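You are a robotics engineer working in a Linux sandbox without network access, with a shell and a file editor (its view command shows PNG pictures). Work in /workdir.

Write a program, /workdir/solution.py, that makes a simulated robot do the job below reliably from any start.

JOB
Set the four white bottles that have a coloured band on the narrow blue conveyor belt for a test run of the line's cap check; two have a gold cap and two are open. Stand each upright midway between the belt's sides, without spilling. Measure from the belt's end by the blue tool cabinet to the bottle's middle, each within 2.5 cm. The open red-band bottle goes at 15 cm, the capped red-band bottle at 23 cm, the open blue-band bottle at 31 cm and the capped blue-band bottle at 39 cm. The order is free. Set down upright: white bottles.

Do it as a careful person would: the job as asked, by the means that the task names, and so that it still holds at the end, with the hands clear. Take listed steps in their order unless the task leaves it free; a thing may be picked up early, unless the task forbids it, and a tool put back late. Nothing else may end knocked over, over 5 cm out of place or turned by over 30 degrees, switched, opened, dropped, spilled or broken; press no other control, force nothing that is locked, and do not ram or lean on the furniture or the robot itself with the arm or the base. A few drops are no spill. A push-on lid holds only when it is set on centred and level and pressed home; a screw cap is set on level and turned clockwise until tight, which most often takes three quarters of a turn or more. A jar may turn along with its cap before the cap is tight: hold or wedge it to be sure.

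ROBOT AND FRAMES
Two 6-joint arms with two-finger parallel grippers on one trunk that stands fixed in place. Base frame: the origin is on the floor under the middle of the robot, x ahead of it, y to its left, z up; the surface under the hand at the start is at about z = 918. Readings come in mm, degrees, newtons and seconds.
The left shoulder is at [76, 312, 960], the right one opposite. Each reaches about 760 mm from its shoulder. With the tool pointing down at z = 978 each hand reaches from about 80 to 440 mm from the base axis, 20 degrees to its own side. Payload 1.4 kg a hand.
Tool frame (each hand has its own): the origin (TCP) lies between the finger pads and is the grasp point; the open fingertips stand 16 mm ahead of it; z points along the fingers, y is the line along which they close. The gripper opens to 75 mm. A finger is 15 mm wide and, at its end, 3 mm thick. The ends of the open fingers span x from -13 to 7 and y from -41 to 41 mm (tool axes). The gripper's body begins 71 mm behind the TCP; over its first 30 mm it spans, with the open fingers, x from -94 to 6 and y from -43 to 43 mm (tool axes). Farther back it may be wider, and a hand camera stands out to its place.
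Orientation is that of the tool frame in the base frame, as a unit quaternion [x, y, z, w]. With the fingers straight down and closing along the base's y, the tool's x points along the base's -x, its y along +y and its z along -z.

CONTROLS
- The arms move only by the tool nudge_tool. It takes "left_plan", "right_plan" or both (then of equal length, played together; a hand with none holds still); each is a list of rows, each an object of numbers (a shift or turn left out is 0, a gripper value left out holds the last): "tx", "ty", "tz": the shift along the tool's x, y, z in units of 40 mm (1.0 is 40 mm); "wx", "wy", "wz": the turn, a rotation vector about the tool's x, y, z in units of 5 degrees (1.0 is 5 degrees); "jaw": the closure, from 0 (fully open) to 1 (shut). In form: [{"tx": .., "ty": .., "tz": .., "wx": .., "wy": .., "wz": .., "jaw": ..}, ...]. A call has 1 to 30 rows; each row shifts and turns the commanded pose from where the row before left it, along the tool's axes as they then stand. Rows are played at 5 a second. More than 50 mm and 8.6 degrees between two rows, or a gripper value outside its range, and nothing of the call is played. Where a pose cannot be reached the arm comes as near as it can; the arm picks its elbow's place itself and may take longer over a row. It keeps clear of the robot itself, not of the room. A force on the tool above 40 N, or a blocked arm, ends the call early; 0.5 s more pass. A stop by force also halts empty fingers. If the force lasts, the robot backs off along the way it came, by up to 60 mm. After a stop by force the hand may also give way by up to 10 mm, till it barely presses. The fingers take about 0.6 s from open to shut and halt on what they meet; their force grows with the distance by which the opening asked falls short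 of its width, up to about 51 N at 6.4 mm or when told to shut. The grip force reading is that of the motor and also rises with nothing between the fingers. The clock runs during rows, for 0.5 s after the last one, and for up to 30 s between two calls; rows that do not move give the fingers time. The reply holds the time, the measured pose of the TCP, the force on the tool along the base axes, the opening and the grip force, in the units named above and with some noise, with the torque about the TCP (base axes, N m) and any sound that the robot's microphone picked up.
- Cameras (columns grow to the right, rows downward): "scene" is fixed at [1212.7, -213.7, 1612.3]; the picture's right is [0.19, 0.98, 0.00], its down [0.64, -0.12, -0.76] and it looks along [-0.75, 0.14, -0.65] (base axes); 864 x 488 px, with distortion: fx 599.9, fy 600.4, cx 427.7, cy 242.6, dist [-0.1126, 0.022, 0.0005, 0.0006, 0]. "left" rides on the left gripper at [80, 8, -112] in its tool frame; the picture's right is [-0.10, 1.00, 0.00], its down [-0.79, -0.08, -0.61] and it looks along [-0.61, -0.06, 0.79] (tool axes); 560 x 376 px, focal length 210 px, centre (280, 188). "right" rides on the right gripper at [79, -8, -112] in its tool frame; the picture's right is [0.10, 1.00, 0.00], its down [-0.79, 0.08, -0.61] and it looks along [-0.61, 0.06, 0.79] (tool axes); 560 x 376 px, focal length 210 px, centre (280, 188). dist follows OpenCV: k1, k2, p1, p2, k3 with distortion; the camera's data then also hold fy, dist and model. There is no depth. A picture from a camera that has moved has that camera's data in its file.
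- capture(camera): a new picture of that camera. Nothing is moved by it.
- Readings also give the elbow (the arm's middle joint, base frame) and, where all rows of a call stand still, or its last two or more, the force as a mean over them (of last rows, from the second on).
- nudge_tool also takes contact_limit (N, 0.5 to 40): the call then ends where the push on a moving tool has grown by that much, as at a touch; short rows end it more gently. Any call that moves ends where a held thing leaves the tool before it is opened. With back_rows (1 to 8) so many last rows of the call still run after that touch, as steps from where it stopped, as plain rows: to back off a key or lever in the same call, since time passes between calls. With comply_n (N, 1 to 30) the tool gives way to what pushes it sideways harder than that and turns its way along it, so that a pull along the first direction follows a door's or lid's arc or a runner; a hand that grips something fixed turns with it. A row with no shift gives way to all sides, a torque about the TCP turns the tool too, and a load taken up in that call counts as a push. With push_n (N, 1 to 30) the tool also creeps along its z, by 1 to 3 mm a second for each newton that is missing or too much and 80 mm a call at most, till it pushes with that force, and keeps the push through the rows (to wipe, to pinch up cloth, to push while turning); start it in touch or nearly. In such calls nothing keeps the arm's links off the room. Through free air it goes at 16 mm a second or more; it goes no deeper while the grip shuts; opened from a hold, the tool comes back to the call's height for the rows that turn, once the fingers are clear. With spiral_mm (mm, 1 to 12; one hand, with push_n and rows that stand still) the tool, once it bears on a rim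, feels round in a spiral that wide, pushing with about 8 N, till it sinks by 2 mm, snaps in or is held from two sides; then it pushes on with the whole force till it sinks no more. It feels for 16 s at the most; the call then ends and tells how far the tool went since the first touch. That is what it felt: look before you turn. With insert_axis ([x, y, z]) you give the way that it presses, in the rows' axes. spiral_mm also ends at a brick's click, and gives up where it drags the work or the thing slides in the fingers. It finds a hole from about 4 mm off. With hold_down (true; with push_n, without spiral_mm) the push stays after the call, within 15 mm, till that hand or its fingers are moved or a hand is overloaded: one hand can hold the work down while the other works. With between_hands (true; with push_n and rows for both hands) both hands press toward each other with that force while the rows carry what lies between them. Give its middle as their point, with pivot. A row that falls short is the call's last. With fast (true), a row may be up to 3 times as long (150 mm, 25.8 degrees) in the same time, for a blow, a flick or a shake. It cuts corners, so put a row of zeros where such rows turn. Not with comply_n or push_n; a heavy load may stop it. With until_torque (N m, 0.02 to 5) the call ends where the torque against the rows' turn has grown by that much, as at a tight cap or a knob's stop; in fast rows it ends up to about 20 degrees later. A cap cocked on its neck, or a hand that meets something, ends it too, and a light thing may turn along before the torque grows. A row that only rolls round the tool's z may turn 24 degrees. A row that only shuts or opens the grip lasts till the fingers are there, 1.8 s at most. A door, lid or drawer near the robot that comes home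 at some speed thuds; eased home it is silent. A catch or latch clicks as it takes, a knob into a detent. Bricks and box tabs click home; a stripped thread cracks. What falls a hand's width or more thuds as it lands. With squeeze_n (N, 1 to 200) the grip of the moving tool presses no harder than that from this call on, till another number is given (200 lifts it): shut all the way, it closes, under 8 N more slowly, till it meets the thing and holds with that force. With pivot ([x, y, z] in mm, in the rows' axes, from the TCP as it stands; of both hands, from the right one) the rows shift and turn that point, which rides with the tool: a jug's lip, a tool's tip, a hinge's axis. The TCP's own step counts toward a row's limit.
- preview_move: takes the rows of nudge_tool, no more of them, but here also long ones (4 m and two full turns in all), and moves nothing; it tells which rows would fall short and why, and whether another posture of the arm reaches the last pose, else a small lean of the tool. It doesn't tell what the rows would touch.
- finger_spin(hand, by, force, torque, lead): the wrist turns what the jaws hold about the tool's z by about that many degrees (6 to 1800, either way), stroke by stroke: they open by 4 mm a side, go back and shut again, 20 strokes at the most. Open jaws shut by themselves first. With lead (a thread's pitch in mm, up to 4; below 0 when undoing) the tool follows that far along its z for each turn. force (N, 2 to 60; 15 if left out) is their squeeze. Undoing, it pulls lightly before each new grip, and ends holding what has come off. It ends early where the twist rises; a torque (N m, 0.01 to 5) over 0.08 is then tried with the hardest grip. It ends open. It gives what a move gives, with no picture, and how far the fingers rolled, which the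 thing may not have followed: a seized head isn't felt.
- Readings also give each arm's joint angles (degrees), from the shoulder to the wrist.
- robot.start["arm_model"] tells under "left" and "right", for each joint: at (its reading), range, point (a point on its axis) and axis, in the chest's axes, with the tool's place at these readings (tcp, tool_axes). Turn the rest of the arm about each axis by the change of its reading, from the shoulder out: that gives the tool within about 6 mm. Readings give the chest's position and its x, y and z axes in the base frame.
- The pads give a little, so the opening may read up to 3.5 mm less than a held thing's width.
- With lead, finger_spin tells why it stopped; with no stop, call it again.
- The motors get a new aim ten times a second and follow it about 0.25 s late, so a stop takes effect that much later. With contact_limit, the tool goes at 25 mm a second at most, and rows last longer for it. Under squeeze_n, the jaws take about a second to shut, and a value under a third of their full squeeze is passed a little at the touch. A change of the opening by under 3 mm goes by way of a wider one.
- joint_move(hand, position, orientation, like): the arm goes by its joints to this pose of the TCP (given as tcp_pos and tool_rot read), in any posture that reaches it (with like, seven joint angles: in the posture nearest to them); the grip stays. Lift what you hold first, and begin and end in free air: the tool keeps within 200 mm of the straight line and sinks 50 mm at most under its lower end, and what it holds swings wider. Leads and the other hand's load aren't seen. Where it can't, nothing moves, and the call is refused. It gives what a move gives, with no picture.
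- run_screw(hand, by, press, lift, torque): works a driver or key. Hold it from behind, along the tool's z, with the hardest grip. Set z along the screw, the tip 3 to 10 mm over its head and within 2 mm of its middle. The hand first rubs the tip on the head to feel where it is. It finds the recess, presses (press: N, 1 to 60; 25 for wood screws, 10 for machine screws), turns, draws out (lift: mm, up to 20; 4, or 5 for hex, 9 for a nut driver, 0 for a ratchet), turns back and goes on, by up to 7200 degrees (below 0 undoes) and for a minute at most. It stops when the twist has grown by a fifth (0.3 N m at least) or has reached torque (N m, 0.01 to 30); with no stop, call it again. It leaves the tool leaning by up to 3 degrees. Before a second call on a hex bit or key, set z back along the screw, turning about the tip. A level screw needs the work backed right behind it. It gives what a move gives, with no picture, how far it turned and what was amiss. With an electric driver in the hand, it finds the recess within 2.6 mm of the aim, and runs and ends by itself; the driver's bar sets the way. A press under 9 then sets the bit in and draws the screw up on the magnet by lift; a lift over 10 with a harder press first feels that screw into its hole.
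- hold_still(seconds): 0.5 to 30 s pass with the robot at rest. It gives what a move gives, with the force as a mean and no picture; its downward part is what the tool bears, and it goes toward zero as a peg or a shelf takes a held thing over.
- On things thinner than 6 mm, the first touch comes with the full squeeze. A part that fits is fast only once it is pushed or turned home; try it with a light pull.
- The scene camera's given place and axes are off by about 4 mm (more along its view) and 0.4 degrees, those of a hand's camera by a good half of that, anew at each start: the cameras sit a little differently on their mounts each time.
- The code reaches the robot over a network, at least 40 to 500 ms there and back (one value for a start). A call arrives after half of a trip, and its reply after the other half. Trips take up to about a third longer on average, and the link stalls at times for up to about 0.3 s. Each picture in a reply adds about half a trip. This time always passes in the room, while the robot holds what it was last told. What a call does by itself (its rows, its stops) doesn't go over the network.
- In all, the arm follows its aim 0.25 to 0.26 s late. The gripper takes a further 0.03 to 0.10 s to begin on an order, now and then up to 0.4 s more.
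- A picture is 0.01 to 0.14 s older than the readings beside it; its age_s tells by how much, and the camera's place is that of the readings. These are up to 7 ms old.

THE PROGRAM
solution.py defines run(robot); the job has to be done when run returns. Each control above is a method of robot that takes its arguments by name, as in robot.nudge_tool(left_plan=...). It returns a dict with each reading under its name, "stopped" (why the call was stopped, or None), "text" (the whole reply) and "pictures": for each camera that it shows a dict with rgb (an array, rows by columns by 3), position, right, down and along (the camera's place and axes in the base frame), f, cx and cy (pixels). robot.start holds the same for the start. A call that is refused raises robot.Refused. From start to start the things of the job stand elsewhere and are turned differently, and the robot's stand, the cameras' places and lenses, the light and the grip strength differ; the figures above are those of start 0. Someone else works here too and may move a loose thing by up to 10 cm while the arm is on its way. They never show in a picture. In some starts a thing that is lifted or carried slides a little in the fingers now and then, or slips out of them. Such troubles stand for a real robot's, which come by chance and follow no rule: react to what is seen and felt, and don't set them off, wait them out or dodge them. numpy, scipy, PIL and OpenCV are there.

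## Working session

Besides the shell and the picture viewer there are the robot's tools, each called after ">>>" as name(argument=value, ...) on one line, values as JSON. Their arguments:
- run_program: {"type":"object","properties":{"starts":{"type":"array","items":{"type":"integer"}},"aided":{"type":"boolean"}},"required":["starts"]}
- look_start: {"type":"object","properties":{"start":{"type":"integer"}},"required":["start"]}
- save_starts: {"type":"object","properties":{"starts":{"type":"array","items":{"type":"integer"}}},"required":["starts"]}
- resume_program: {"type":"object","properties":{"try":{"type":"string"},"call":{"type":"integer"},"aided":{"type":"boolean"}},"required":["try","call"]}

Start 0 reads:
t: 0.0
left_tcp_pos: [235.4, 460.5, 1033.6]
left_tool_rot: [-0.004, 1.0, -0.003, -0.003]
left_ft_force: [1.1, -1.1, 0.1]
left_wrist_torque: [-0.01, -0.03, 0.02]
left_finger_gap: 74.8
left_grasp_force: 0.1
left_joint angles: [-36.2, 1.5, 0.0, 90.9, 88.2, 90.0, -35.9]
left_elbow: [82.4, 313.6, 1223.5]
right_tcp_pos: [496.4, -297.3, 1034.1]
right_tool_rot: [-0.006, 0.969, 0.002, 0.245]
right_ft_force: [-0.4, 0.7, 0.1]
right_wrist_torque: [0.01, 0.03, 0.0]
right_finger_gap: 75.1
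right_grasp_force: 0.1
right_joint angles: [0.3, 21.3, 0.0, 68.6, 61.7, 89.7, -0.3]
right_elbow: [177.6, -297.6, 1205.2]
chest position: [-0.1, 0.2, 960.0]
chest axes: [[1.0, 0.0, 0.0], [0.0, 1.0, 0.0], [0.0, 0.0, 1.0]]
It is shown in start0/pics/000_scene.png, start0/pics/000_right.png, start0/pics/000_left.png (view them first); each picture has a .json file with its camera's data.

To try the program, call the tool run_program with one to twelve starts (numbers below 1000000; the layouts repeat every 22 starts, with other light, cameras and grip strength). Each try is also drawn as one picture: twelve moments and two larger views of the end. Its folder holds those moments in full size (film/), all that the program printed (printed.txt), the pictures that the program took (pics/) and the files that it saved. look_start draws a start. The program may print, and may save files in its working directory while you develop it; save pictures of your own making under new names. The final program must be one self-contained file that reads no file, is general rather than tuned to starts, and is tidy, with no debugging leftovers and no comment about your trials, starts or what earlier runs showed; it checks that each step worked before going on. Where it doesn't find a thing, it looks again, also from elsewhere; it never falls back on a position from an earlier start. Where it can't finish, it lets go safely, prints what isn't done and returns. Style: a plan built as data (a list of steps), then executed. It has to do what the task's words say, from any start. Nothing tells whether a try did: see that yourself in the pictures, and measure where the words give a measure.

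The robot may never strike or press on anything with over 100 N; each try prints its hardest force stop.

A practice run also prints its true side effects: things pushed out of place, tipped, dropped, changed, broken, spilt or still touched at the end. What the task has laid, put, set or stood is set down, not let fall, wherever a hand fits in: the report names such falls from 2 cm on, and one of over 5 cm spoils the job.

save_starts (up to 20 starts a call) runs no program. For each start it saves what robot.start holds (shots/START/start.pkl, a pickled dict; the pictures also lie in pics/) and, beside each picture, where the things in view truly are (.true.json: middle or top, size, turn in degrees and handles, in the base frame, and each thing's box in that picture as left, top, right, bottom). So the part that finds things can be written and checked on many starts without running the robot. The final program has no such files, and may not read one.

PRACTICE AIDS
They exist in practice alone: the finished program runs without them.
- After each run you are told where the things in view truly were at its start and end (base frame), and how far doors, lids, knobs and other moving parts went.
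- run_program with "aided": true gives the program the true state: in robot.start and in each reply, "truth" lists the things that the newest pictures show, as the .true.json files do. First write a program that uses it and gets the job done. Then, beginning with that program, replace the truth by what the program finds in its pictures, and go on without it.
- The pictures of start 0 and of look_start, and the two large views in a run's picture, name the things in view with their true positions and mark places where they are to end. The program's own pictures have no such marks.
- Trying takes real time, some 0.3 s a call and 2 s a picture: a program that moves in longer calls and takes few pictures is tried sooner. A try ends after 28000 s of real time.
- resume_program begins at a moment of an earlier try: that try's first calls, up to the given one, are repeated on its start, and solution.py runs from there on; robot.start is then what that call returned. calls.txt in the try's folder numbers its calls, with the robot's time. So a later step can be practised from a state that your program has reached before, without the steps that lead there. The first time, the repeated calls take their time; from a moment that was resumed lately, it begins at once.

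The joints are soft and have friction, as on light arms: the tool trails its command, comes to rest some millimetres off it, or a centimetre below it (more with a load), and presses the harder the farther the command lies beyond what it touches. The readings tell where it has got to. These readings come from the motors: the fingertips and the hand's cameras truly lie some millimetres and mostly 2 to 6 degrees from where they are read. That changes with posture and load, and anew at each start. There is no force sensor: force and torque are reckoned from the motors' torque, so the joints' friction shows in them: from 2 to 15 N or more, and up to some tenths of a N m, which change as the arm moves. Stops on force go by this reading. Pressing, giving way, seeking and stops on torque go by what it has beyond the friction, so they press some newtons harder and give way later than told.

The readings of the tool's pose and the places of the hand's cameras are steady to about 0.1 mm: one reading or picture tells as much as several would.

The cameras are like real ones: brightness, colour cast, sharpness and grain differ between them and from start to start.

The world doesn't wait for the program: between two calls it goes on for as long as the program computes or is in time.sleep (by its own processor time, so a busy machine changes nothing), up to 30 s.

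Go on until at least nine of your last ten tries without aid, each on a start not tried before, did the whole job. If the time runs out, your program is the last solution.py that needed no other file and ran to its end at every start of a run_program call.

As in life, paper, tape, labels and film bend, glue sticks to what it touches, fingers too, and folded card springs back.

```bash
cd /workdir; ls -laR . | head -50; for f in start0/pics/*.json; do echo $f; cat $f; echo; done; nproc; free -g; python3 -c "import cv2, scipy, numpy, PIL; print(cv2.__version__, scipy.__version__, numpy.__version__)"; pip list 2>/dev/null
```

```text
.:
total 16
drwxr-xr-x  4 agent agent 4096 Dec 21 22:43 .
drwxr-xr-x 22 root  root  4096 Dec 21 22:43 ..
drwxr-xr-x  2 agent agent 4096 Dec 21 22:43 pics
drwxr-xr-x  3 agent agent 4096 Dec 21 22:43 start0

./pics:
total 8
drwxr-xr-x 2 agent agent 4096 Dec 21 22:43 .
drwxr-xr-x 4 agent agent 4096 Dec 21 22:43 ..

./start0:
total 12
drwxr-xr-x 3 agent agent 4096 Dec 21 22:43 .
drwxr-xr-x 4 agent agent 4096 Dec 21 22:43 ..
drwxr-xr-x 2 agent agent 4096 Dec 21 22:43 pics

./start0/pics:
total 1084
drwxr-xr-x 2 agent agent   4096 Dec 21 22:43 .
drwxr-xr-x 3 agent agent   4096 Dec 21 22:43 ..
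-rw-r--r-- 1 agent agent    197 Jan  1  1970 000_left.json
-rw-r--r-- 1 agent agent 278454 Jan  1  1970 000_left.png
-rw-r--r-- 1 agent agent    195 Jan  1  1970 000_right.json
-rw-r--r-- 1 agent agent 259148 Jan  1  1970 000_right.png
-rw-r--r-- 1 agent agent    274 Jan  1  1970 000_scene.json
-rw-r--r-- 1 agent agent 545171 Jan  1  1970 000_scene.png
start0/pics/000_left.json
{"position": [155.6, 468.0, 1145.3], "right": [0.0889, 0.996, -0.0072], "down": [0.7917, -0.0662, 0.6074], "along": [0.6044, -0.0598, -0.7944], "f": 209.9, "cx": 280.0, "cy": 188.0, "age_s": 0.037}
start0/pics/000_right.json
{"position": [371.7, -305.9, 1095.1], "right": [-0.1001, 0.994, -0.0459], "down": [0.3996, 0.0824, 0.913], "along": [0.9112, 0.073, -0.4054], "f": 209.9, "cx": 280.0, "cy": 188.0, "age_s": 0.022}
start0/pics/000_scene.json
{"position": [1212.7, -213.7, 1612.3], "right": [0.1857, 0.9826, 0.0], "down": [0.6377, -0.1205, -0.7608], "along": [-0.7476, 0.1413, -0.6489], "f": 599.9, "cx": 427.7, "cy": 242.6, "fy": 600.4, "dist": [-0.1126, 0.022, 0.0005, 0.0006, 0], "model": "radial", "age_s": 0.103}
2
               total        used        free      shared  buff/cache   available
Mem:               3           0           3           0           0           3
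Swap:              0           0           0
4.12.0 1.16.1 2.3.5
```

View /workdir/start0/pics/000_scene.png

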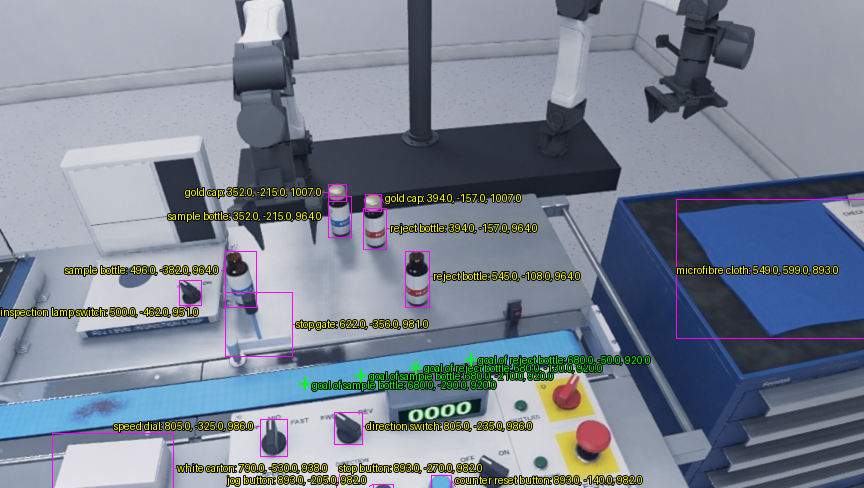

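View /workdir/start0/pics/000_right.png

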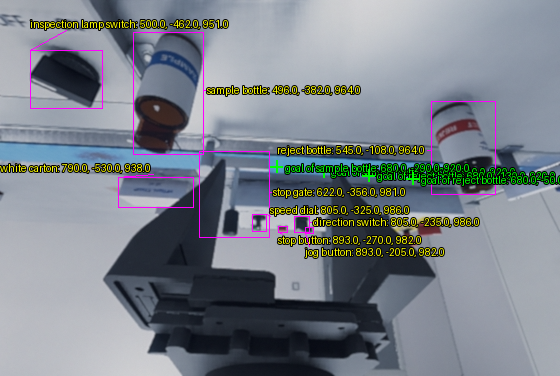

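View /workdir/start0/pics/000_left.png

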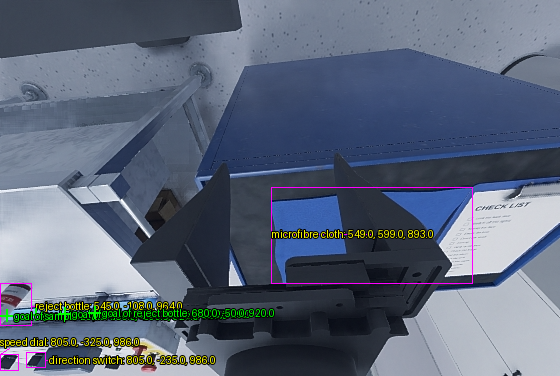

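>>> save_starts(starts=[0,1,2,3,4,5,6,7,8,9,10,11,12,13,14,15,16,17,18,19])

```text
shots/0: start.pkl, pics/000_scene.true.json, pics/000_right.true.json, pics/000_left.true.json
shots/1: start.pkl, pics/000_scene.true.json, pics/000_right.true.json, pics/000_left.true.json
shots/2: start.pkl, pics/000_scene.true.json, pics/000_right.true.json, pics/000_left.true.json
shots/3: start.pkl, pics/000_scene.true.json, pics/000_right.true.json, pics/000_left.true.json
shots/4: start.pkl, pics/000_scene.true.json, pics/000_right.true.json, pics/000_left.true.json
shots/5: start.pkl, pics/000_scene.true.json, pics/000_right.true.json, pics/000_left.true.json
shots/6: start.pkl, pics/000_scene.true.json, pics/000_right.true.json, pics/000_left.true.json
shots/7: start.pkl, pics/000_scene.true.json, pics/000_right.true.json, pics/000_left.true.json
shots/8: start.pkl, pics/000_scene.true.json, pics/000_right.true.json, pics/000_left.true.json
shots/9: start.pkl, pics/000_scene.true.json, pics/000_right.true.json, pics/000_left.true.json
shots/10: start.pkl, pics/000_scene.true.json, pics/000_right.true.json, pics/000_left.true.json
shots/11: start.pkl, pics/000_scene.true.json, pics/000_right.true.json, pics/000_left.true.json
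shots/12: start.pkl, pics/000_scene.true.json, pics/000_right.true.json, pics/000_left.true.json
shots/13: start.pkl, pics/000_scene.true.json, pics/000_right.true.json, pics/000_left.true.json
shots/14: start.pkl, pics/000_scene.true.json, pics/000_right.true.json, pics/000_left.true.json
shots/15: start.pkl, pics/000_scene.true.json, pics/000_right.true.json, pics/000_left.true.json
shots/16: start.pkl, pics/000_scene.true.json, pics/000_right.true.json, pics/000_left.true.json
shots/17: start.pkl, pics/000_scene.true.json, pics/000_right.true.json, pics/000_left.true.json
shots/18: start.pkl, pics/000_scene.true.json, pics/000_right.true.json, pics/000_left.true.json
shots/19: start.pkl, pics/000_scene.true.json, pics/000_right.true.json, pics/000_left.true.json
```

>>> look_start(start=1)

```text
t: 0.0
left_tcp_pos: [234.6, 460.9, 1033.8]
left_tool_rot: [-0.004, 1.0, -0.001, -0.006]
left_ft_force: [-0.5, -0.5, 0.1]
left_wrist_torque: [0.01, 0.01, -0.01]
left_finger_gap: 75.0
left_grasp_force: 0.0
left_joint angles: [-36.2, 1.5, 0.0, 90.8, 88.3, 90.3, -35.7]
left_elbow: [84.8, 314.7, 1224.0]
right_tcp_pos: [495.7, -297.1, 1034.1]
right_tool_rot: [-0.005, 0.97, 0.003, 0.244]
right_ft_force: [0.2, 0.3, 0.1]
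right_wrist_torque: [0.05, 0.02, 0.03]
right_finger_gap: 75.0
right_grasp_force: 0.1
right_joint angles: [0.3, 21.3, 0.0, 68.6, 61.8, 89.7, -0.3]
right_elbow: [173.1, -296.9, 1205.2]
chest position: [-0.1, -0.1, 959.9]
chest axes: [[1.0, 0.0, 0.0], [0.0, 1.0, 0.0], [0.0, 0.0, 1.0]]
pictures: runs/002_start1/pics/000_scene.png, runs/002_start1/pics/000_right.png, runs/002_start1/pics/000_left.png
```

>>> save_starts(starts=[20,21,22,23,24,25,26,27,28,29,30,31,32,33,34,35,36,37,38,39])

```text
shots/20: start.pkl, pics/000_scene.true.json, pics/000_right.true.json, pics/000_left.true.json
shots/21: start.pkl, pics/000_scene.true.json, pics/000_right.true.json, pics/000_left.true.json
shots/22: start.pkl, pics/000_scene.true.json, pics/000_right.true.json, pics/000_left.true.json
shots/23: start.pkl, pics/000_scene.true.json, pics/000_right.true.json, pics/000_left.true.json
shots/24: start.pkl, pics/000_scene.true.json, pics/000_right.true.json, pics/000_left.true.json
shots/25: start.pkl, pics/000_scene.true.json, pics/000_right.true.json, pics/000_left.true.json
shots/26: start.pkl, pics/000_scene.true.json, pics/000_right.true.json, pics/000_left.true.json
shots/27: start.pkl, pics/000_scene.true.json, pics/000_right.true.json, pics/000_left.true.json
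shots/28: start.pkl, pics/000_scene.true.json, pics/000_right.true.json, pics/000_left.true.json
shots/29: start.pkl, pics/000_scene.true.json, pics/000_right.true.json, pics/000_left.true.json
shots/30: start.pkl, pics/000_scene.true.json, pics/000_right.true.json, pics/000_left.true.json
shots/31: start.pkl, pics/000_scene.true.json, pics/000_right.true.json, pics/000_left.true.json
shots/32: start.pkl, pics/000_scene.true.json, pics/000_right.true.json, pics/000_left.true.json
shots/33: start.pkl, pics/000_scene.true.json, pics/000_right.true.json, pics/000_left.true.json
shots/34: start.pkl, pics/000_scene.true.json, pics/000_right.true.json, pics/000_left.true.json
shots/35: start.pkl, pics/000_scene.true.json, pics/000_right.true.json, pics/000_left.true.json
shots/36: start.pkl, pics/000_scene.true.json, pics/000_right.true.json, pics/000_left.true.json
shots/37: start.pkl, pics/000_scene.true.json, pics/000_right.true.json, pics/000_left.true.json
shots/38: start.pkl, pics/000_scene.true.json, pics/000_right.true.json, pics/000_left.true.json
shots/39: start.pkl, pics/000_scene.true.json, pics/000_right.true.json, pics/000_left.true.json
```

```bash
cd /workdir; ls shots/0 shots/0/pics; cat shots/0/pics/000_scene.true.json; echo; python3 -c "
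import pickle
d=pickle.load(open('shots/0/start.pkl','rb'))
for k,v in d.items():
    if k=='pictures':
        for c,p in v.items(): print(c,{a:(b if a!='rgb' else b.shape) for a,b in p.items()})
    else: print(k,v)
"
```

```text
shots/0:
pics
start.pkl

shots/0/pics:
000_left.json
000_left.png
000_left.true.json
000_right.json
000_right.png
000_right.true.json
000_scene.json
000_scene.png
000_scene.true.json
{"time_s": 0.0, "things": [{"name": "sample bottle", "centre": [496.0, -382.0, 964.0], "size": [35.0, 35.0, 93.0], "yaw": -10.0, "tilt": 0, "foot_top_z": [918.0, 1011.0], "box": [225, 251, 256, 307]}, {"name": "belt's tail end", "top": [680.0, -190.0, 920.0], "size": [56.0, 340.0], "yaw": -180.0}, {"name": "sample bottle", "centre": [352.0, -215.0, 964.0], "size": [35.0, 35.0, 93.0], "yaw": 12.0, "tilt": 0, "foot_top_z": [918.0, 1011.0], "box": [328, 196, 351, 237]}, {"name": "reject bottle", "centre": [394.0, -157.0, 964.0], "size": [35.0, 35.0, 93.0], "yaw": -108.0, "tilt": 0, "foot_top_z": [918.0, 1011.0], "box": [363, 208, 386, 249]}, {"name": "reject bottle", "centre": [545.0, -108.0, 964.0], "size": [35.0, 35.0, 93.0], "yaw": -119.0, "tilt": 0, "foot_top_z": [918.0, 1011.0], "box": [405, 251, 429, 307]}, {"name": "stop gate", "centre": [622.0, -356.0, 981.0], "handles": [[622.0, -348.0, 1033.0]], "moves": "turns", "axis": [0.0, 0.0, -1.0], "pivot": [622.0, -388.0, 918.0], "now": 0.0, "shut_open": [0.0, 90.0], "box": [225, 292, 292, 356]}, {"name": "gold cap", "centre": [352.0, -215.0, 1007.0], "size": [28.0, 28.0, 15.0], "yaw": 12.0, "tilt": 0, "foot_top_z": [999.0, 1014.0], "box": [328, 184, 346, 201]}, {"name": "gold cap", "centre": [394.0, -157.0, 1007.0], "size": [28.0, 28.0, 15.0], "yaw": -108.0, "tilt": 0, "foot_top_z": [999.0, 1014.0], "box": [365, 194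, 381, 211]}, {"name": "inspection lamp switch", "centre": [500.0, -462.0, 951.0], "handles": [[500.0, -462.0, 957.0]], "moves": "turns", "axis": [0.0, 0.0, -1.0], "pivot": [500.0, -462.0, 938.0], "now": 0.0, "shut_open": [0.0, 90.0], "box": [179, 280, 201, 305]}, {"name": "speed dial", "centre": [805.0, -325.0, 986.0], "handles": [[805.0, -325.0, 992.0]], "moves": "turns", "axis": [0.0, 0.0, -1.0], "pivot": [805.0, -325.0, 973.0], "now": 45.0, "shut_open": [0.0, 90.0], "box": [260, 419, 287, 456]}, {"name": "direction switch", "centre": [805.0, -235.0, 986.0], "handles": [[805.0, -235.0, 992.0]], "moves": "turns", "axis": [0.0, 0.0, -1.0], "pivot": [805.0, -235.0, 973.0], "now": 0.0, "shut_open": [0.0, 90.0], "box": [334, 412, 362, 444]}, {"name": "microfibre cloth", "centre": [549.0, 599.0, 893.0], "corners": [[387.0, 444.0, 893.0], [710.0, 442.0, 895.0], [719.0, 765.0, 893.0], [395.0, 767.0, 894.0]], "top_z": 896.0, "box": [676, 199, 872, 338]}, {"name": "white carton", "centre": [790.0, -530.0, 938.0], "size": [60.0, 122.0, 40.0], "yaw": 177.0, "tilt": 0, "foot_top_z": [918.0, 958.0], "box": [52, 433, 173, 498]}, {"name": "stop button", "centre": [893.0, -270.0, 982.0], "handles": [[893.0, -270.0, 987.0]], "moves": "slides", "axis": [0.0, 0.0, -1.0], "now": -0.0, "shut_open": [0.0, 4.0], "box": [314, 493, 335, 503]}, {"name": "jog button", "centre": [893.0, -205.0, 982.0], "handles": [[893.0, -205.0, 987.0]], "moves": "slides", "axis": [0.0, 0.0, -1.0], "now": -0.0, "shut_open": [0.0, 4.0], "box": [373, 484, 393, 504]}, {"name": "counter reset button", "centre": [893.0, -140.0, 982.0], "handles": [[893.0, -140.0, 987.0]], "moves": "slides", "axis": [0.0, 0.0, -1.0], "now": -0.0, "shut_open": [0.0, 4.0], "box": [431, 475, 451, 496]}]}
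stopped None
text t: 0.0
left_tcp_pos: [235.4, 460.5, 1033.6]
left_tool_rot: [-0.004, 1.0, -0.003, -0.003]
left_ft_force: [1.1, -1.1, 0.1]
left_wrist_torque: [-0.01, -0.03, 0.02]
left_finger_gap: 74.8
left_grasp_force: 0.1
left_joint angles: [-36.2, 1.5, 0.0, 90.9, 88.2, 90.0, -35.9]
left_elbow: [82.4, 313.6, 1223.5]
right_tcp_pos: [496.4, -297.3, 1034.1]
right_tool_rot: [-0.006, 0.969, 0.002, 0.245]
right_ft_force: [-0.4, 0.7, 0.1]
right_wrist_torque: [0.01, 0.03, 0.0]
right_finger_gap: 75.1
right_grasp_force: 0.1
right_joint angles: [0.3, 21.3, 0.0, 68.6, 61.7, 89.7, -0.3]
right_elbow: [177.6, -297.6, 1205.2]
chest position: [-0.1, 0.2, 960.0]
chest axes: [[1.0, 0.0, 0.0], [0.0, 1.0, 0.0], [0.0, 0.0, 1.0]]
t 0.0
left_tcp_pos [235.4, 460.5, 1033.6]
left_tool_rot [-0.004, 1.0, -0.003, -0.003]
left_ft_force [1.1, -1.1, 0.1]
left_wrist_torque [-0.01, -0.03, 0.02]
left_finger_gap 74.8
left_grasp_force 0.1
left_joint angles [-36.2, 1.5, 0.0, 90.9, 88.2, 90.0, -35.9]
left_elbow [82.4, 313.6, 1223.5]
right_tcp_pos [496.4, -297.3, 1034.1]
right_tool_rot [-0.006, 0.969, 0.002, 0.245]
right_ft_force [-0.4, 0.7, 0.1]
right_wrist_torque [0.01, 0.03, 0.0]
right_finger_gap 75.1
right_grasp_force 0.1
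right_joint angles [0.3, 21.3, 0.0, 68.6, 61.7, 89.7, -0.3]
right_elbow [177.6, -297.6, 1205.2]
chest position [-0.1, 0.2, 960.0]
chest axes [[1.0, 0.0, 0.0], [0.0, 1.0, 0.0], [0.0, 0.0, 1.0]]
scene {'position': array([1212.7, -213.7, 1612.3]), 'right': array([0.1857, 0.9826, 0.    ]), 'down': array([ 0.6377, -0.1205, -0.7608]), 'along': array([-0.7476,  0.1413, -0.6489]), 'f': 599.9, 'cx': 427.7, 'cy': 242.6, 'fy': 600.4, 'dist': array([-0.1126,  0.022 ,  0.0005,  0.0006,  0.    ]), 'model': 'radial', 'age_s': 0.103, 'rgb': (488, 864, 3)}
right {'position': array([ 371.7, -305.9, 1095.1]), 'right': array([-0.1001,  0.994 , -0.0459]), 'down': array([0.3996, 0.0824, 0.913 ]), 'along': array([ 0.9112,  0.073 , -0.4054]), 'f': 209.9, 'cx': 280.0, 'cy': 188.0, 'age_s': 0.022, 'rgb': (376, 560, 3)}
left {'position': array([ 155.6,  468. , 1145.3]), 'right': array([ 0.0889,  0.996 , -0.0072]), 'down': array([ 0.7917, -0.0662,  0.6074]), 'along': array([ 0.6044, -0.0598, -0.7944]), 'f': 209.9, 'cx': 280.0, 'cy': 188.0, 'age_s': 0.037, 'rgb': (376, 560, 3)}
arm_model {'left': {'at': [-36.23, 1.54, 0.0, 90.85, 88.15, 89.95, -35.86], 'range': [[-148.0, 173.0], [-88.0, 118.0], [0.0, 0.0], [2.0, 175.0], [-88.0, 88.0], [2.0, 178.0], [-118.0, 118.0]], 'point': [[60.0, 300.0, -40.9], [76.1, 311.8, 0.0], [76.1, 311.8, 0.0], [81.9, 316.0, 263.9], [281.4, 462.1, 313.6], [312.6, 485.1, 239.3], [280.5, 461.5, 204.3]], 'axis': [[0.0, 0.0, -1.0], [-0.591, 0.8067, 0.0], [0.0, 0.0, 0.0], [-0.591, 0.8067, 0.0], [-0.591, 0.8067, 0.0], [0.8066, 0.591, -0.0095], [0.0072, 0.0063, 1.0]], 'slides': [False, False, False, False, False, False, False], 'tcp': [235.6, 460.4, 73.7], 'tool_axes': [[-1.0, -0.0064, 0.0072], [-0.0064, 1.0, -0.0062], [-0.0072, -0.0063, -1.0]]}, 'right': {'at': [0.3, 21.32, 0.0,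 68.57, 61.73, 89.74, -0.33], 'range': [[-148.0, 173.0], [-88.0, 118.0], [0.0, 0.0], [2.0, 175.0], [-88.0, 88.0], [2.0, 178.0], [-118.0, 118.0]], 'point': [[60.0, -300.0, -40.9], [80.0, -299.9, 0.0], [80.0, -299.9, 0.0], [176.0, -299.4, 245.9], [420.9, -298.1, 306.4], [490.8, -297.8, 260.1], [472.8, -297.7, 210.2]], 'axis': [[0.0, 0.0, 1.0], [-0.0052, 1.0, 0.0], [0.0, 0.0, 0.0], [-0.0052, 1.0, 0.0], [-0.0052, 1.0, 0.0], [-0.8799, -0.0046, -0.4752], [0.4752, 0.007, -0.8799]], 'slides': [False, False, False, False, False, False, False], 'tcp': [496.3, -297.2, 74.1], 'tool_axes': [[-0.8798, -0.0103, -0.4752], [-0.0124, 0.9999, 0.0013], [0.4752, 0.007, -0.8799]]}}
```

View /workdir/runs/002_start1/pics/000_scene.png

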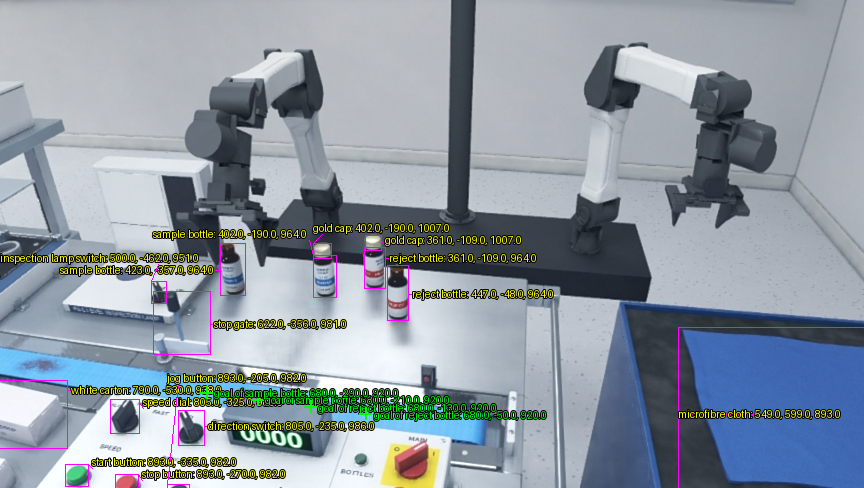

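```bash
cd /workdir; mkdir -p dev; cat > dev/tab.py <<'E'
import json,pickle,numpy as np
for s in range(40):
    d=pickle.load(open(f'shots/{s}/start.pkl','rb'))
    T={}
    out=[]
    for c in ['scene','right','left']:
        for t in json.load(open(f'shots/{s}/pics/000_{c}.true.json'))['things']:
            key=(t['name'],tuple(t.get('centre',t.get('top',[]))))
            T[key]=t
    p=d['pictures']['scene']
    print(s,'cam',p['position'],round(p['f']),p['rgb'].shape,'R',d['right_tcp_pos'],'L',d['left_tcp_pos'],'chest',d['chest position'])
    for k,t in sorted(T.items()):
        if 'bottle' in k[0] or 'belt' in k[0] or 'gate' in k[0] or 'cap' in k[0]:
            print('     ',k,t.get('size'),t.get('yaw'),t.get('now'))
    print('    others',sorted(set(k[0] for k in T if not('bottle' in k[0] or 'belt' in k[0] or 'gate' in k[0] or 'cap' in k[0]))))
E
python3 dev/tab.py | head -230
cat > dev/sheet.py <<'E'
import pickle,numpy as np,cv2
for name,rng in [('a',range(0,6)),('b',range(6,12)),('c',range(12,18)),('d',range(18,24))]:
    ims=[]
    for s in rng:
        d=pickle.load(open(f'shots/{s}/start.pkl','rb'))
        im=d['pictures']['scene']['rgb'].copy()
        im=cv2.resize(im,(864,488))
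        cv2.putText(im,str(s),(10,30),0,1,(255,0,0),2)
        ims.append(im)
    sh=np.vstack([np.hstack(ims[i:i+2]) for i in range(0,6,2)])
    cv2.imwrite(f'dev/sheet_{name}.png',sh[...,::-1])
E
python3 dev/sheet.py
```

```text
0 cam [1212.7 -213.7 1612.3] 600 (488, 864, 3) R [496.4, -297.3, 1034.1] L [235.4, 460.5, 1033.6] chest [-0.1, 0.2, 960.0]
      ("belt's tail end", (680.0, -190.0, 920.0)) [56.0, 340.0] -180.0 None
      ('gold cap', (352.0, -215.0, 1007.0)) [28.0, 28.0, 15.0] 12.0 None
      ('gold cap', (394.0, -157.0, 1007.0)) [28.0, 28.0, 15.0] -108.0 None
      ('reject bottle', (394.0, -157.0, 964.0)) [35.0, 35.0, 93.0] -108.0 None
      ('reject bottle', (545.0, -108.0, 964.0)) [35.0, 35.0, 93.0] -119.0 None
      ('sample bottle', (352.0, -215.0, 964.0)) [35.0, 35.0, 93.0] 12.0 None
      ('sample bottle', (496.0, -382.0, 964.0)) [35.0, 35.0, 93.0] -10.0 None
      ('stop gate', (622.0, -356.0, 981.0)) None None 0.0
    others ['counter reset button', 'direction switch', 'inspection lamp switch', 'jog button', 'microfibre cloth', 'speed dial', 'stop button', 'white carton']
1 cam [1255.7  127.5 1535.1] 600 (488, 864, 3) R [495.7, -297.1, 1034.1] L [234.6, 460.9, 1033.8] chest [-0.1, -0.1, 959.9]
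      ("belt's tail end", (680.0, -190.0, 920.0)) [56.0, 340.0] -180.0 None
      ('gold cap', (361.0, -109.0, 1007.0)) [28.0, 28.0, 15.0] 154.0 None
      ('gold cap', (402.0, -190.0, 1007.0)) [28.0, 28.0, 15.0] 103.0 None
      ('reject bottle', (361.0, -109.0, 964.0)) [35.0, 35.0, 93.0] 154.0 None
      ('reject bottle', (447.0, -48.0, 964.0)) [35.0, 35.0, 93.0] -29.0 None
      ('sample bottle', (402.0, -190.0, 964.0)) [35.0, 35.0, 93.0] 103.0 None
      ('sample bottle', (423.0, -357.0, 964.0)) [35.0, 35.0, 93.0] 95.0 None
      ('stop gate', (622.0, -356.0, 981.0)) None None 0.0
    others ['direction switch', 'inspection lamp switch', 'jog button', 'microfibre cloth', 'speed dial', 'start button', 'stop button', 'white carton']
2 cam [ 941.2  124.4 1707.4] 560 (488, 864, 3) R [497.6, -298.3, 1038.1] L [489.0, 193.7, 883.7] chest [0.0, -0.0, 960.0]
      ("belt's tail end", (680.0, -240.0, 920.0)) [56.0, 340.0] -180.0 None
      ('gold cap', (395.0, -115.0, 1007.0)) [28.0, 28.0, 15.0] -178.0 None
      ('gold cap', (433.0, -170.0, 1007.0)) [28.0, 28.0, 15.0] -166.0 None
      ('reject bottle', (395.0, -115.0, 964.0)) [35.0, 35.0, 93.0] -178.0 None
      ('reject bottle', (529.0, 11.0, 964.0)) [35.0, 35.0, 93.0] -104.0 None
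      ('sample bottle', (433.0, -170.0, 964.0)) [35.0, 35.0, 93.0] -166.0 None
      ('sample bottle', (502.0, -346.0, 964.0)) [35.0, 35.0, 93.0] 86.0 None
      ('stop gate', (622.0, -406.0, 981.0)) None None 0.0
    others ['direction switch', 'inspection lamp switch', 'jog button', 'main switch', 'microfibre cloth', 'speed dial', 'start button', 'stop button']
3 cam [ -40.5 -637.5 1699.4] 468 (488, 864, 3) R [171.3, -534.6, 1036.6] L [305.3, 302.4, 1032.9] chest [0.1, -0.0, 960.0]
      ("belt's tail end", (680.0, -290.0, 920.0)) [56.0, 340.0] -180.0 None
      ('gold cap', (373.0, -204.0, 1007.0)) [28.0, 28.0, 15.0] -50.0 None
      ('gold cap', (402.0, -269.0, 1007.0)) [28.0, 28.0, 15.0] -52.0 None
      ('reject bottle', (373.0, -204.0, 964.0)) [35.0, 35.0, 93.0] -50.0 None
      ('reject bottle', (440.0, -170.0, 964.0)) [35.0, 35.0, 93.0] -85.0 None
      ('sample bottle', (402.0, -269.0, 964.0)) [35.0, 35.0, 93.0] -52.0 None
      ('sample bottle', (570.0, -403.0, 964.0)) [35.0, 35.0, 93.0] -22.0 None
    others ['inspection lamp switch', 'microfibre cloth']
4 cam [ 734.4 -592.5 1778.6] 600 (488, 864, 3) R [238.2, -462.0, 1034.3] L [306.0, 297.8, 1032.5] chest [-0.1, -0.1, 960.1]
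      ("belt's tail end", (680.0, 210.0, 920.0)) [56.0, 340.0] -180.0 None
      ('gold cap', (325.0, 283.0, 1007.0)) [28.0, 28.0, 15.0] 134.0 None
      ('gold cap', (369.0, 175.0, 1007.0)) [28.0, 28.0, 15.0] -95.0 None
      ('reject bottle', (325.0, 283.0, 964.0)) [35.0, 35.0, 93.0] 134.0 None
      ('reject bottle', (458.0, 414.0, 964.0)) [35.0, 35.0, 93.0] 100.0 None
      ('sample bottle', (369.0, 175.0, 964.0)) [35.0, 35.0, 93.0] -95.0 None
      ('sample bottle', (443.0, 141.0, 964.0)) [35.0, 35.0, 93.0] -154.0 None
      ('stop gate', (622.0, 44.0, 981.0)) None None 0.0
      ('white bottle', (677.0, -452.0, 966.0)) [35.0, 35.0, 93.0] 103.0 None
    others ['check scale', 'inspection lamp switch', 'lab beaker', 'sample rack', 'tester hood']
5 cam [1181.8 -134.8 1772. ] 600 (488, 864, 3) R [237.2, -463.4, 1034.7] L [498.0, 299.9, 885.2] chest [0.0, 0.3, 960.1]
      ("belt's tail end", (559.0, -615.0, 920.0)) [56.0, 340.0] 135.0 None
      ('gold cap', (396.0, -274.0, 1007.0)) [28.0, 28.0, 15.0] -51.0 None
      ('gold cap', (431.0, -407.0, 1007.0)) [28.0, 28.0, 15.0] 89.0 None
      ('reject bottle', (396.0, -274.0, 964.0)) [35.0, 35.0, 93.0] -51.0 None
      ('reject bottle', (502.0, -358.0, 964.0)) [35.0, 35.0, 93.0] -8.0 None
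      ('sample bottle', (337.0, -585.0, 964.0)) [35.0, 35.0, 93.0] 95.0 None
      ('sample bottle', (431.0, -407.0, 964.0)) [35.0, 35.0, 93.0] 89.0 None
      ('stop gate', (400.0, -692.0, 981.0)) None None 0.0
    others ['inspection lamp switch']
6 cam [ 236.2 -963.7 1613.2] 600 (488, 864, 3) R [497.4, -297.8, 1037.8] L [306.2, 301.1, 1033.3] chest [-0.1, 0.0, 960.1]
      ("belt's tail end", (629.0, -544.0, 920.0)) [56.0, 340.0] 135.0 None
      ('gold cap', (343.0, -374.0, 1007.0)) [28.0, 28.0, 15.0] -138.0 None
      ('gold cap', (499.0, -250.0, 1007.0)) [28.0, 28.0, 15.0] 11.0 None
      ('reject bottle', (499.0, -250.0, 964.0)) [35.0, 35.0, 93.0] 11.0 None
      ('reject bottle', (555.0, -281.0, 964.0)) [35.0, 35.0, 93.0] 136.0 None
      ('sample bottle', (343.0, -374.0, 964.0)) [35.0, 35.0, 93.0] -138.0 None
      ('sample bottle', (380.0, -456.0, 964.0)) [35.0, 35.0, 93.0] -111.0 None
      ('stop gate', (471.0, -621.0, 981.0)) None None 0.0
    others ['direction switch', 'inspection lamp switch', 'main switch']
7 cam [ 990.1  259.7 1780.2] 600 (488, 864, 3) R [496.4, -297.5, 1035.7] L [292.6, 375.6, 1034.0] chest [0.2, 0.0, 959.9]
      ("belt's tail end", (680.0, -240.0, 920.0)) [56.0, 340.0] -180.0 None
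      ('gold cap', (325.0, -199.0, 1007.0)) [28.0, 28.0, 15.0] 168.0 None
      ('gold cap', (429.0, -251.0, 1007.0)) [28.0, 28.0, 15.0] -169.0 None
      ('reject bottle', (325.0, -199.0, 964.0)) [35.0, 35.0, 93.0] 168.0 None
      ('reject bottle', (488.0, -107.0, 964.0)) [35.0, 35.0, 93.0] 38.0 None
      ('sample bottle', (429.0, -251.0, 964.0)) [35.0, 35.0, 93.0] -169.0 None
      ('sample bottle', (530.0, -359.0, 964.0)) [35.0, 35.0, 93.0] -20.0 None
      ('stop gate', (622.0, -406.0, 981.0)) None None 0.0
    others ['counter reset button', 'direction switch', 'inspection lamp switch', 'jog button', 'microfibre cloth', 'speed dial', 'start button', 'stop button']
8 cam [   9.  1121.5 1846.4] 600 (488, 864, 3) R [237.0, -463.1, 1034.5] L [305.5, 300.1, 1032.8] chest [-0.1, 0.1, 960.1]
      ("belt's tail end", (680.0, 410.0, 920.0)) [56.0, 340.0] -180.0 None
      ('gold cap', (389.0, 466.0, 1007.0)) [28.0, 28.0, 15.0] -126.0 None
      ('gold cap', (417.0, 398.0, 1007.0)) [28.0, 28.0, 15.0] 39.0 None
      ('gold cap', (678.0, -477.0, 1009.0)) [28.0, 28.0, 15.0] 93.0 None
      ('gold cap', (678.0, -432.0, 1009.0)) [28.0, 28.0, 15.0] 34.0 None
      ('reject bottle', (389.0, 466.0, 964.0)) [35.0, 35.0, 93.0] -126.0 None
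      ('reject bottle', (465.0, 578.0, 964.0)) [35.0, 35.0, 93.0] 9.0 None
      ('sample bottle', (417.0, 398.0, 964.0)) [35.0, 35.0, 93.0] 39.0 None
      ('sample bottle', (517.0, 228.0, 964.0)) [35.0, 35.0, 93.0] 62.0 None
      ('stop gate', (622.0, 244.0, 981.0)) None None 0.0
    others ['check scale', 'inspection lamp switch', 'lab beaker', 'red reject tray', 'sample rack', 'tester hood']
9 cam [ 839.   538.7 1603.2] 600 (488, 864, 3) R [497.2, -300.3, 1037.3] L [305.9, 298.8, 1033.1] chest [-0.1, 0.1, 959.9]
      ("belt's tail end", (680.0, -190.0, 920.0)) [56.0, 340.0] -180.0 None
      ('gold cap', (397.0, -209.0, 1007.0)) [28.0, 28.0, 15.0] -31.0 None
      ('gold cap', (426.0, -93.0, 1007.0)) [28.0, 28.0, 15.0] -133.0 None
      ('reject bottle', (426.0, -93.0, 964.0)) [35.0, 35.0, 93.0] -133.0 None
      ('reject bottle', (463.0, 65.0, 964.0)) [35.0, 35.0, 93.0] -73.0 None
      ('sample bottle', (397.0, -209.0, 964.0)) [35.0, 35.0, 93.0] -31.0 None
      ('sample bottle', (537.0, -296.0, 964.0)) [35.0, 35.0, 93.0] 34.0 None
      ('stop gate', (622.0, -356.0, 981.0)) None None 0.0
    others ['direction switch', 'inspection lamp switch', 'jog button', 'microfibre cloth', 'speed dial', 'start button', 'stop button', 'white carton']
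10 cam [1014.9  -13.8 1773.2] 600 (488, 864, 3) R [497.4, -301.8, 1037.9] L [305.4, 300.7, 1033.4] chest [-0.1, 0.0, 960.0]
      ("belt's tail end", (680.0, -240.0, 920.0)) [56.0, 340.0] -180.0 None
      ('gold cap', (321.0, -125.0, 1007.0)) [28.0, 28.0, 15.0] -162.0 None
      ('gold cap', (368.0, -264.0, 1007.0)) [28.0, 28.0, 15.0] 18.0 None
      ('reject bottle', (321.0, -125.0, 964.0)) [35.0, 35.0, 93.0] -162.0 None
      ('reject bottle', (435.0, -48.0, 964.0)) [35.0, 35.0, 93.0] 43.0 None
      ('sample bottle', (368.0, -264.0, 964.0)) [35.0, 35.0, 93.0] 18.0 None
      ('sample bottle', (565.0, -284.0, 964.0)) [35.0, 35.0, 93.0] 116.0 None
      ('stop gate', (622.0, -406.0, 981.0)) None None 0.0
    others ['direction switch', 'inspection lamp switch', 'jog button', 'microfibre cloth', 'speed dial', 'start button', 'stop button', 'white carton']
11 cam [1095.8 -229.  1775.3] 600 (488, 864, 3) R [239.2, -465.0, 1034.9] L [305.8, 301.8, 1033.0] chest [0.1, -0.0, 959.9]
      ("belt's tail end", (680.0, 210.0, 920.0)) [56.0, 340.0] -180.0 None
      ('gold cap', (320.0, 222.0, 1007.0)) [28.0, 28.0, 15.0] 129.0 None
      ('gold cap', (384.0, 244.0, 1007.0)) [28.0, 28.0, 15.0] 162.0 None
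      ('reject bottle', (384.0, 244.0, 964.0)) [35.0, 35.0, 93.0] 162.0 None
      ('reject bottle', (422.0, 468.0, 964.0)) [35.0, 35.0, 93.0] 159.0 None
      ('sample bottle', (320.0, 222.0, 964.0)) [35.0, 35.0, 93.0] 129.0 None
      ('sample bottle', (443.0, 108.0, 964.0)) [35.0, 35.0, 93.0] 92.0 None
      ('stop gate', (622.0, 44.0, 981.0)) None None 0.0
      ('white bottle', (677.0, -452.0, 966.0)) [35.0, 35.0, 93.0] 103.0 None
    others ['check scale', 'inspection lamp switch', 'lab beaker', 'sample rack', 'test button', 'tester hood']
12 cam [1213.5 -259.4 1669.1] 600 (488, 864, 3) R [496.0, -298.1, 1035.3] L [237.6, 460.9, 1033.6] chest [0.0, -0.0, 960.2]
      ("belt's tail end", (680.0, -290.0, 920.0)) [56.0, 340.0] -180.0 None
      ('gold cap', (318.0, -176.0, 1007.0)) [28.0, 28.0, 15.0] -29.0 None
      ('gold cap', (420.0, -283.0, 1007.0)) [28.0, 28.0, 15.0] -159.0 None
      ('reject bottle', (318.0, -176.0, 964.0)) [35.0, 35.0, 93.0] -29.0 None
      ('reject bottle', (498.0, -130.0, 964.0)) [35.0, 35.0, 93.0] -119.0 None
      ('sample bottle', (420.0, -283.0, 964.0)) [35.0, 35.0, 93.0] -159.0 None
      ('sample bottle', (491.0, -459.0, 964.0)) [35.0, 35.0, 93.0] -158.0 None
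      ('stop gate', (622.0, -456.0, 981.0)) None None 0.0
    others ['counter reset button', 'direction switch', 'inspection lamp switch', 'jog button', 'main switch', 'microfibre cloth', 'speed dial', 'stop button']
13 cam [1262.1  192.9 1621.4] 600 (488, 864, 3) R [396.4, -300.8, 884.2] L [238.6, 461.4, 1034.4] chest [0.1, 0.2, 960.0]
      ("belt's tail end", (615.0, 559.0, 920.0)) [56.0, 340.0] -135.0 None
      ('gold cap', (375.0, 309.0, 1007.0)) [28.0, 28.0, 15.0] 143.0 None
      ('gold cap', (465.0, 221.0, 1007.0)) [28.0, 28.0, 15.0] 3.0 None
      ('reject bottle', (351.0, 513.0, 964.0)) [35.0, 35.0, 93.0] -57.0 None
      ('reject bottle', (375.0, 309.0, 964.0)) [35.0, 35.0, 93.0] 143.0 None
      ('sample bottle', (465.0, 221.0, 964.0)) [35.0, 35.0, 93.0] 3.0 None
      ('sample bottle', (601.0, 260.0, 964.0)) [35.0, 35.0, 93.0] 127.0 None
    others []
14 cam [ 537.8  608.2 1791.3] 600 (488, 864, 3) R [493.8, -302.5, 1035.3] L [237.0, 463.5, 1034.6] chest [0.1, -0.1, 960.0]
      ("belt's tail end", (680.0, -190.0, 920.0)) [56.0, 340.0] -180.0 None
      ('gold cap', (327.0, -172.0, 1007.0)) [28.0, 28.0, 15.0] 57.0 None
      ('gold cap', (385.0, -267.0, 1007.0)) [28.0, 28.0, 15.0] 133.0 None
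      ('reject bottle', (327.0, -172.0, 964.0)) [35.0, 35.0, 93.0] 57.0 None
      ('reject bottle', (454.0, -65.0, 964.0)) [35.0, 35.0, 93.0] -71.0 None
      ('sample bottle', (385.0, -267.0, 964.0)) [35.0, 35.0, 93.0] 133.0 None
      ('sample bottle', (410.0, -369.0, 964.0)) [35.0, 35.0, 93.0] -140.0 None
      ('stop gate', (622.0, -356.0, 981.0)) None None 0.0
    others ['direction switch', 'inspection lamp switch', 'jog button', 'microfibre cloth', 'speed dial', 'start button', 'stop button', 'white carton']
15 cam [1103.9   40.  1552.9] 544 (488, 864, 3) R [496.7, -302.5, 1035.1] L [483.9, 194.2, 866.2] chest [-0.1, 0.2, 960.0]
      ("belt's tail end", (680.0, -240.0, 920.0)) [56.0, 340.0] -180.0 None
      ('gold cap', (388.0, -110.0, 1007.0)) [28.0, 28.0, 15.0] 117.0 None
      ('gold cap', (390.0, -214.0, 1007.0)) [28.0, 28.0, 15.0] -63.0 None
      ('reject bottle', (388.0, -110.0, 964.0)) [35.0, 35.0, 93.0] 117.0 None
      ('reject bottle', (590.0, -69.0, 964.0)) [35.0, 35.0, 93.0] -48.0 None
      ('sample bottle', (390.0, -214.0, 964.0)) [35.0, 35.0, 93.0] -63.0 None
      ('sample bottle', (434.0, -354.0, 964.0)) [35.0, 35.0, 93.0] -161.0 None
      ('stop gate', (622.0, -406.0, 981.0)) None None 0.0
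    others ['direction switch', 'inspection lamp switch', 'jog button', 'main switch', 'microfibre cloth', 'speed dial', 'start button', 'stop button']
16 cam [1246.7  673.6 1877.9] 600 (488, 864, 3) R [496.0, -302.6, 1033.8] L [237.7, 461.1, 1033.9] chest [-0.1, 0.0, 960.0]
      ("belt's tail end", (680.0, -190.0, 920.0)) [56.0, 340.0] -180.0 None
      ('gold cap', (317.0, -249.0, 1007.0)) [28.0, 28.0, 15.0] -90.0 None
      ('gold cap', (376.0, -114.0, 1007.0)) [28.0, 28.0, 15.0] -179.0 None
      ('reject bottle', (376.0, -114.0, 964.0)) [35.0, 35.0, 93.0] -179.0 None
      ('reject bottle', (549.0, -21.0, 964.0)) [35.0, 35.0, 93.0] -28.0 None
      ('sample bottle', (317.0, -249.0, 964.0)) [35.0, 35.0, 93.0] -90.0 None
      ('sample bottle', (521.0, -348.0, 964.0)) [35.0, 35.0, 93.0] -35.0 None
      ('stop gate', (622.0, -356.0, 981.0)) None None 0.0
    others ['direction switch', 'inspection lamp switch', 'jog button', 'microfibre cloth', 'speed dial', 'start button', 'stop button', 'white carton']
17 cam [ 379.   555.1 1865.9] 600 (488, 864, 3) R [496.3, -302.9, 1036.3] L [237.0, 463.2, 1034.7] chest [-0.2, -0.1, 959.9]
      ("belt's tail end", (680.0, -290.0, 920.0)) [56.0, 340.0] -180.0 None
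      ('carton belt switch', (891.0, -180.0, 986.0)) None None 0.0
      ('gold cap', (355.0, -254.0, 1007.0)) [28.0, 28.0, 15.0] 78.0 None
      ('gold cap', (442.0, -232.0, 1007.0)) [28.0, 28.0, 15.0] -178.0 None
      ('reject bottle', (442.0, -232.0, 964.0)) [35.0, 35.0, 93.0] -178.0 None
      ('reject bottle', (553.0, -72.0, 964.0)) [35.0, 35.0, 93.0] 89.0 None
      ('sample bottle', (355.0, -254.0, 964.0)) [35.0, 35.0, 93.0] 78.0 None
      ('sample bottle', (468.0, -311.0, 964.0)) [35.0, 35.0, 93.0] -84.0 None
      ('stop gate', (622.0, -456.0, 981.0)) None None 0.0
    others ['counter reset button', 'direction switch', 'jog button', 'main switch', 'microfibre cloth', 'speed dial', 'stop button']
18 cam [ 457.1 -730.  1741.6] 600 (488, 864, 3) R [236.5, -463.2, 1034.5] L [305.8, 300.6, 1032.8] chest [0.1, 0.1, 960.0]
      ("belt's tail end", (680.0, 410.0, 920.0)) [56.0, 340.0] -180.0 None
      ('gold cap', (423.0, 415.0, 1007.0)) [28.0, 28.0, 15.0] -65.0 None
      ('gold cap', (446.0, 589.0, 1007.0)) [28.0, 28.0, 15.0] 113.0 None
      ('reject bottle', (446.0, 589.0, 964.0)) [35.0, 35.0, 93.0] 113.0 None
      ('reject bottle', (537.0, 651.0, 964.0)) [35.0, 35.0, 93.0] -30.0 None
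      ('sample bottle', (423.0, 415.0, 964.0)) [35.0, 35.0, 93.0] -65.0 None
      ('sample bottle', (549.0, 303.0, 964.0)) [35.0, 35.0, 93.0] 170.0 None
      ('stop gate', (622.0, 244.0, 981.0)) None None 0.0
    others ['check scale', 'inspection lamp switch', 'lab beaker', 'red reject tray', 'sample rack', 'tester hood']
19 cam [1107.2  732.  1833.6] 600 (488, 864, 3) R [237.5, -460.8, 1034.1] L [305.7, 302.2, 1032.9] chest [-0.1, -0.0, 960.1]
      ("belt's tail end", (730.0, -140.0, 920.0)) [56.0, 340.0] -180.0 None
      ('gold cap', (381.0, -154.0, 1007.0)) [28.0, 28.0, 15.0] -106.0 None
      ('gold cap', (431.0, -221.0, 1007.0)) [28.0, 28.0, 15.0] -126.0 None
      ('reject bottle', (381.0, -154.0, 964.0)) [35.0, 35.0, 93.0] -106.0 None
      ('reject bottle', (479.0, 15.0, 964.0)) [35.0, 35.0, 93.0] 108.0 None
      ('sample bottle', (431.0, -221.0, 964.0)) [35.0, 35.0, 93.0] -126.0 None
      ('sample bottle', (484.0, -311.0, 964.0)) [35.0, 35.0, 93.0] -133.0 None
    others ['inspection lamp switch', 'tester hood']
20 cam [ 768.5  386.9 1763.7] 600 (488, 864, 3) R [498.8, -299.0, 1036.2] L [305.7, 300.3, 1030.2] chest [-0.0, 0.2, 960.0]
      ("belt's tail end", (680.0, -190.0, 920.0)) [56.0, 340.0] -180.0 None
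      ('gold cap', (355.0, -174.0, 1007.0)) [28.0, 28.0, 15.0] -172.0 None
      ('gold cap', (440.0, -87.0, 1007.0)) [28.0, 28.0, 15.0] -171.0 None
      ('reject bottle', (440.0, -87.0, 964.0)) [35.0, 35.0, 93.0] -171.0 None
      ('reject bottle', (515.0, 33.0, 964.0)) [35.0, 35.0, 93.0] -139.0 None
      ('sample bottle', (355.0, -174.0, 964.0)) [35.0, 35.0, 93.0] -172.0 None
      ('sample bottle', (530.0, -319.0, 964.0)) [35.0, 35.0, 93.0] 103.0 None
      ('stop gate', (622.0, -356.0, 981.0)) None None 0.0
    others ['direction switch', 'inspection lamp switch', 'jog button', 'microfibre cloth', 'speed dial', 'start button', 'stop button', 'white carton']
21 cam [ 983.6  172.2 1883.1] 600 (488, 864, 3) R [497.4, -301.1, 1038.1] L [237.5, 463.0, 1035.0] chest [-0.2, 0.0, 959.9]
      ("belt's tail end", (680.0, -290.0, 920.0)) [56.0, 340.0] -180.0 None
      ('gold cap', (324.0, -222.0, 1007.0)) [28.0, 28.0, 15.0] -53.0 None
      ('gold cap', (374.0, -311.0, 1007.0)) [28.0, 28.0, 15.0] 119.0 None
      ('reject bottle', (324.0, -222.0, 964.0)) [35.0, 35.0, 93.0] -53.0 None
      ('reject bottle', (495.0, -185.0, 964.0)) [35.0, 35.0, 93.0] 116.0 None
      ('sample bottle', (374.0, -311.0, 964.0)) [35.0, 35.0, 93.0] 119.0 None
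      ('sample bottle', (417.0, -501.0, 964.0)) [35.0, 35.0, 93.0] -17.0 None
      ('stop gate', (622.0, -456.0, 981.0)) None None 0.0
    others ['counter reset button', 'direction switch', 'inspection lamp switch', 'jog button', 'main switch', 'microfibre cloth', 'speed dial', 'stop button']
22 cam [1031.   361.  1768.1] 600 (488, 864, 3) R [496.0, -298.8, 1034.1] L [235.0, 461.3, 1034.2] chest [0.1, -0.3, 960.0]
      ("belt's tail end", (680.0, -190.0, 920.0)) [56.0, 340.0] -180.0 None
      ('gold cap', (352.0, -215.0, 1007.0)) [28.0, 28.0, 15.0] 12.0 None
      ('gold cap', (394.0, -157.0, 1007.0)) [28.0, 28.0, 15.0] -108.0 None
      ('reject bottle', (394.0, -157.0, 964.0)) [35.0, 35.0, 93.0] -108.0 None
      ('reject bottle', (545.0, -108.0, 964.0)) [35.0, 35.0, 93.0] -119.0 None
      ('sample bottle', (352.0, -215.0, 964.0)) [35.0, 35.0, 93.0] 12.0 None
      ('sample bottle', (496.0, -382.0, 964.0)) [35.0, 35.0, 93.0] -10.0 NoneTraceback (most recent call last):
  File "/workdir/dev/tab.py", line 11, in <module>
    print(s,'cam',p['position'],round(p['f']),p['rgb'].shape,'R',d['right_tcp_pos'],'L',d['left_tcp_pos'],'chest',d['chest position'])
    ~~~~~^^^^^^^^^^^^^^^^^^^^^^^^^^^^^^^^^^^^^^^^^^^^^^^^^^^^^^^^^^^^^^^^^^^^^^^^^^^^^^^^^^^^^^^^^^^^^^^^^^^^^^^^^^^^^^^^^^^^^^^^^^^^^
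BrokenPipeError: [Errno 32] Broken pipe
```

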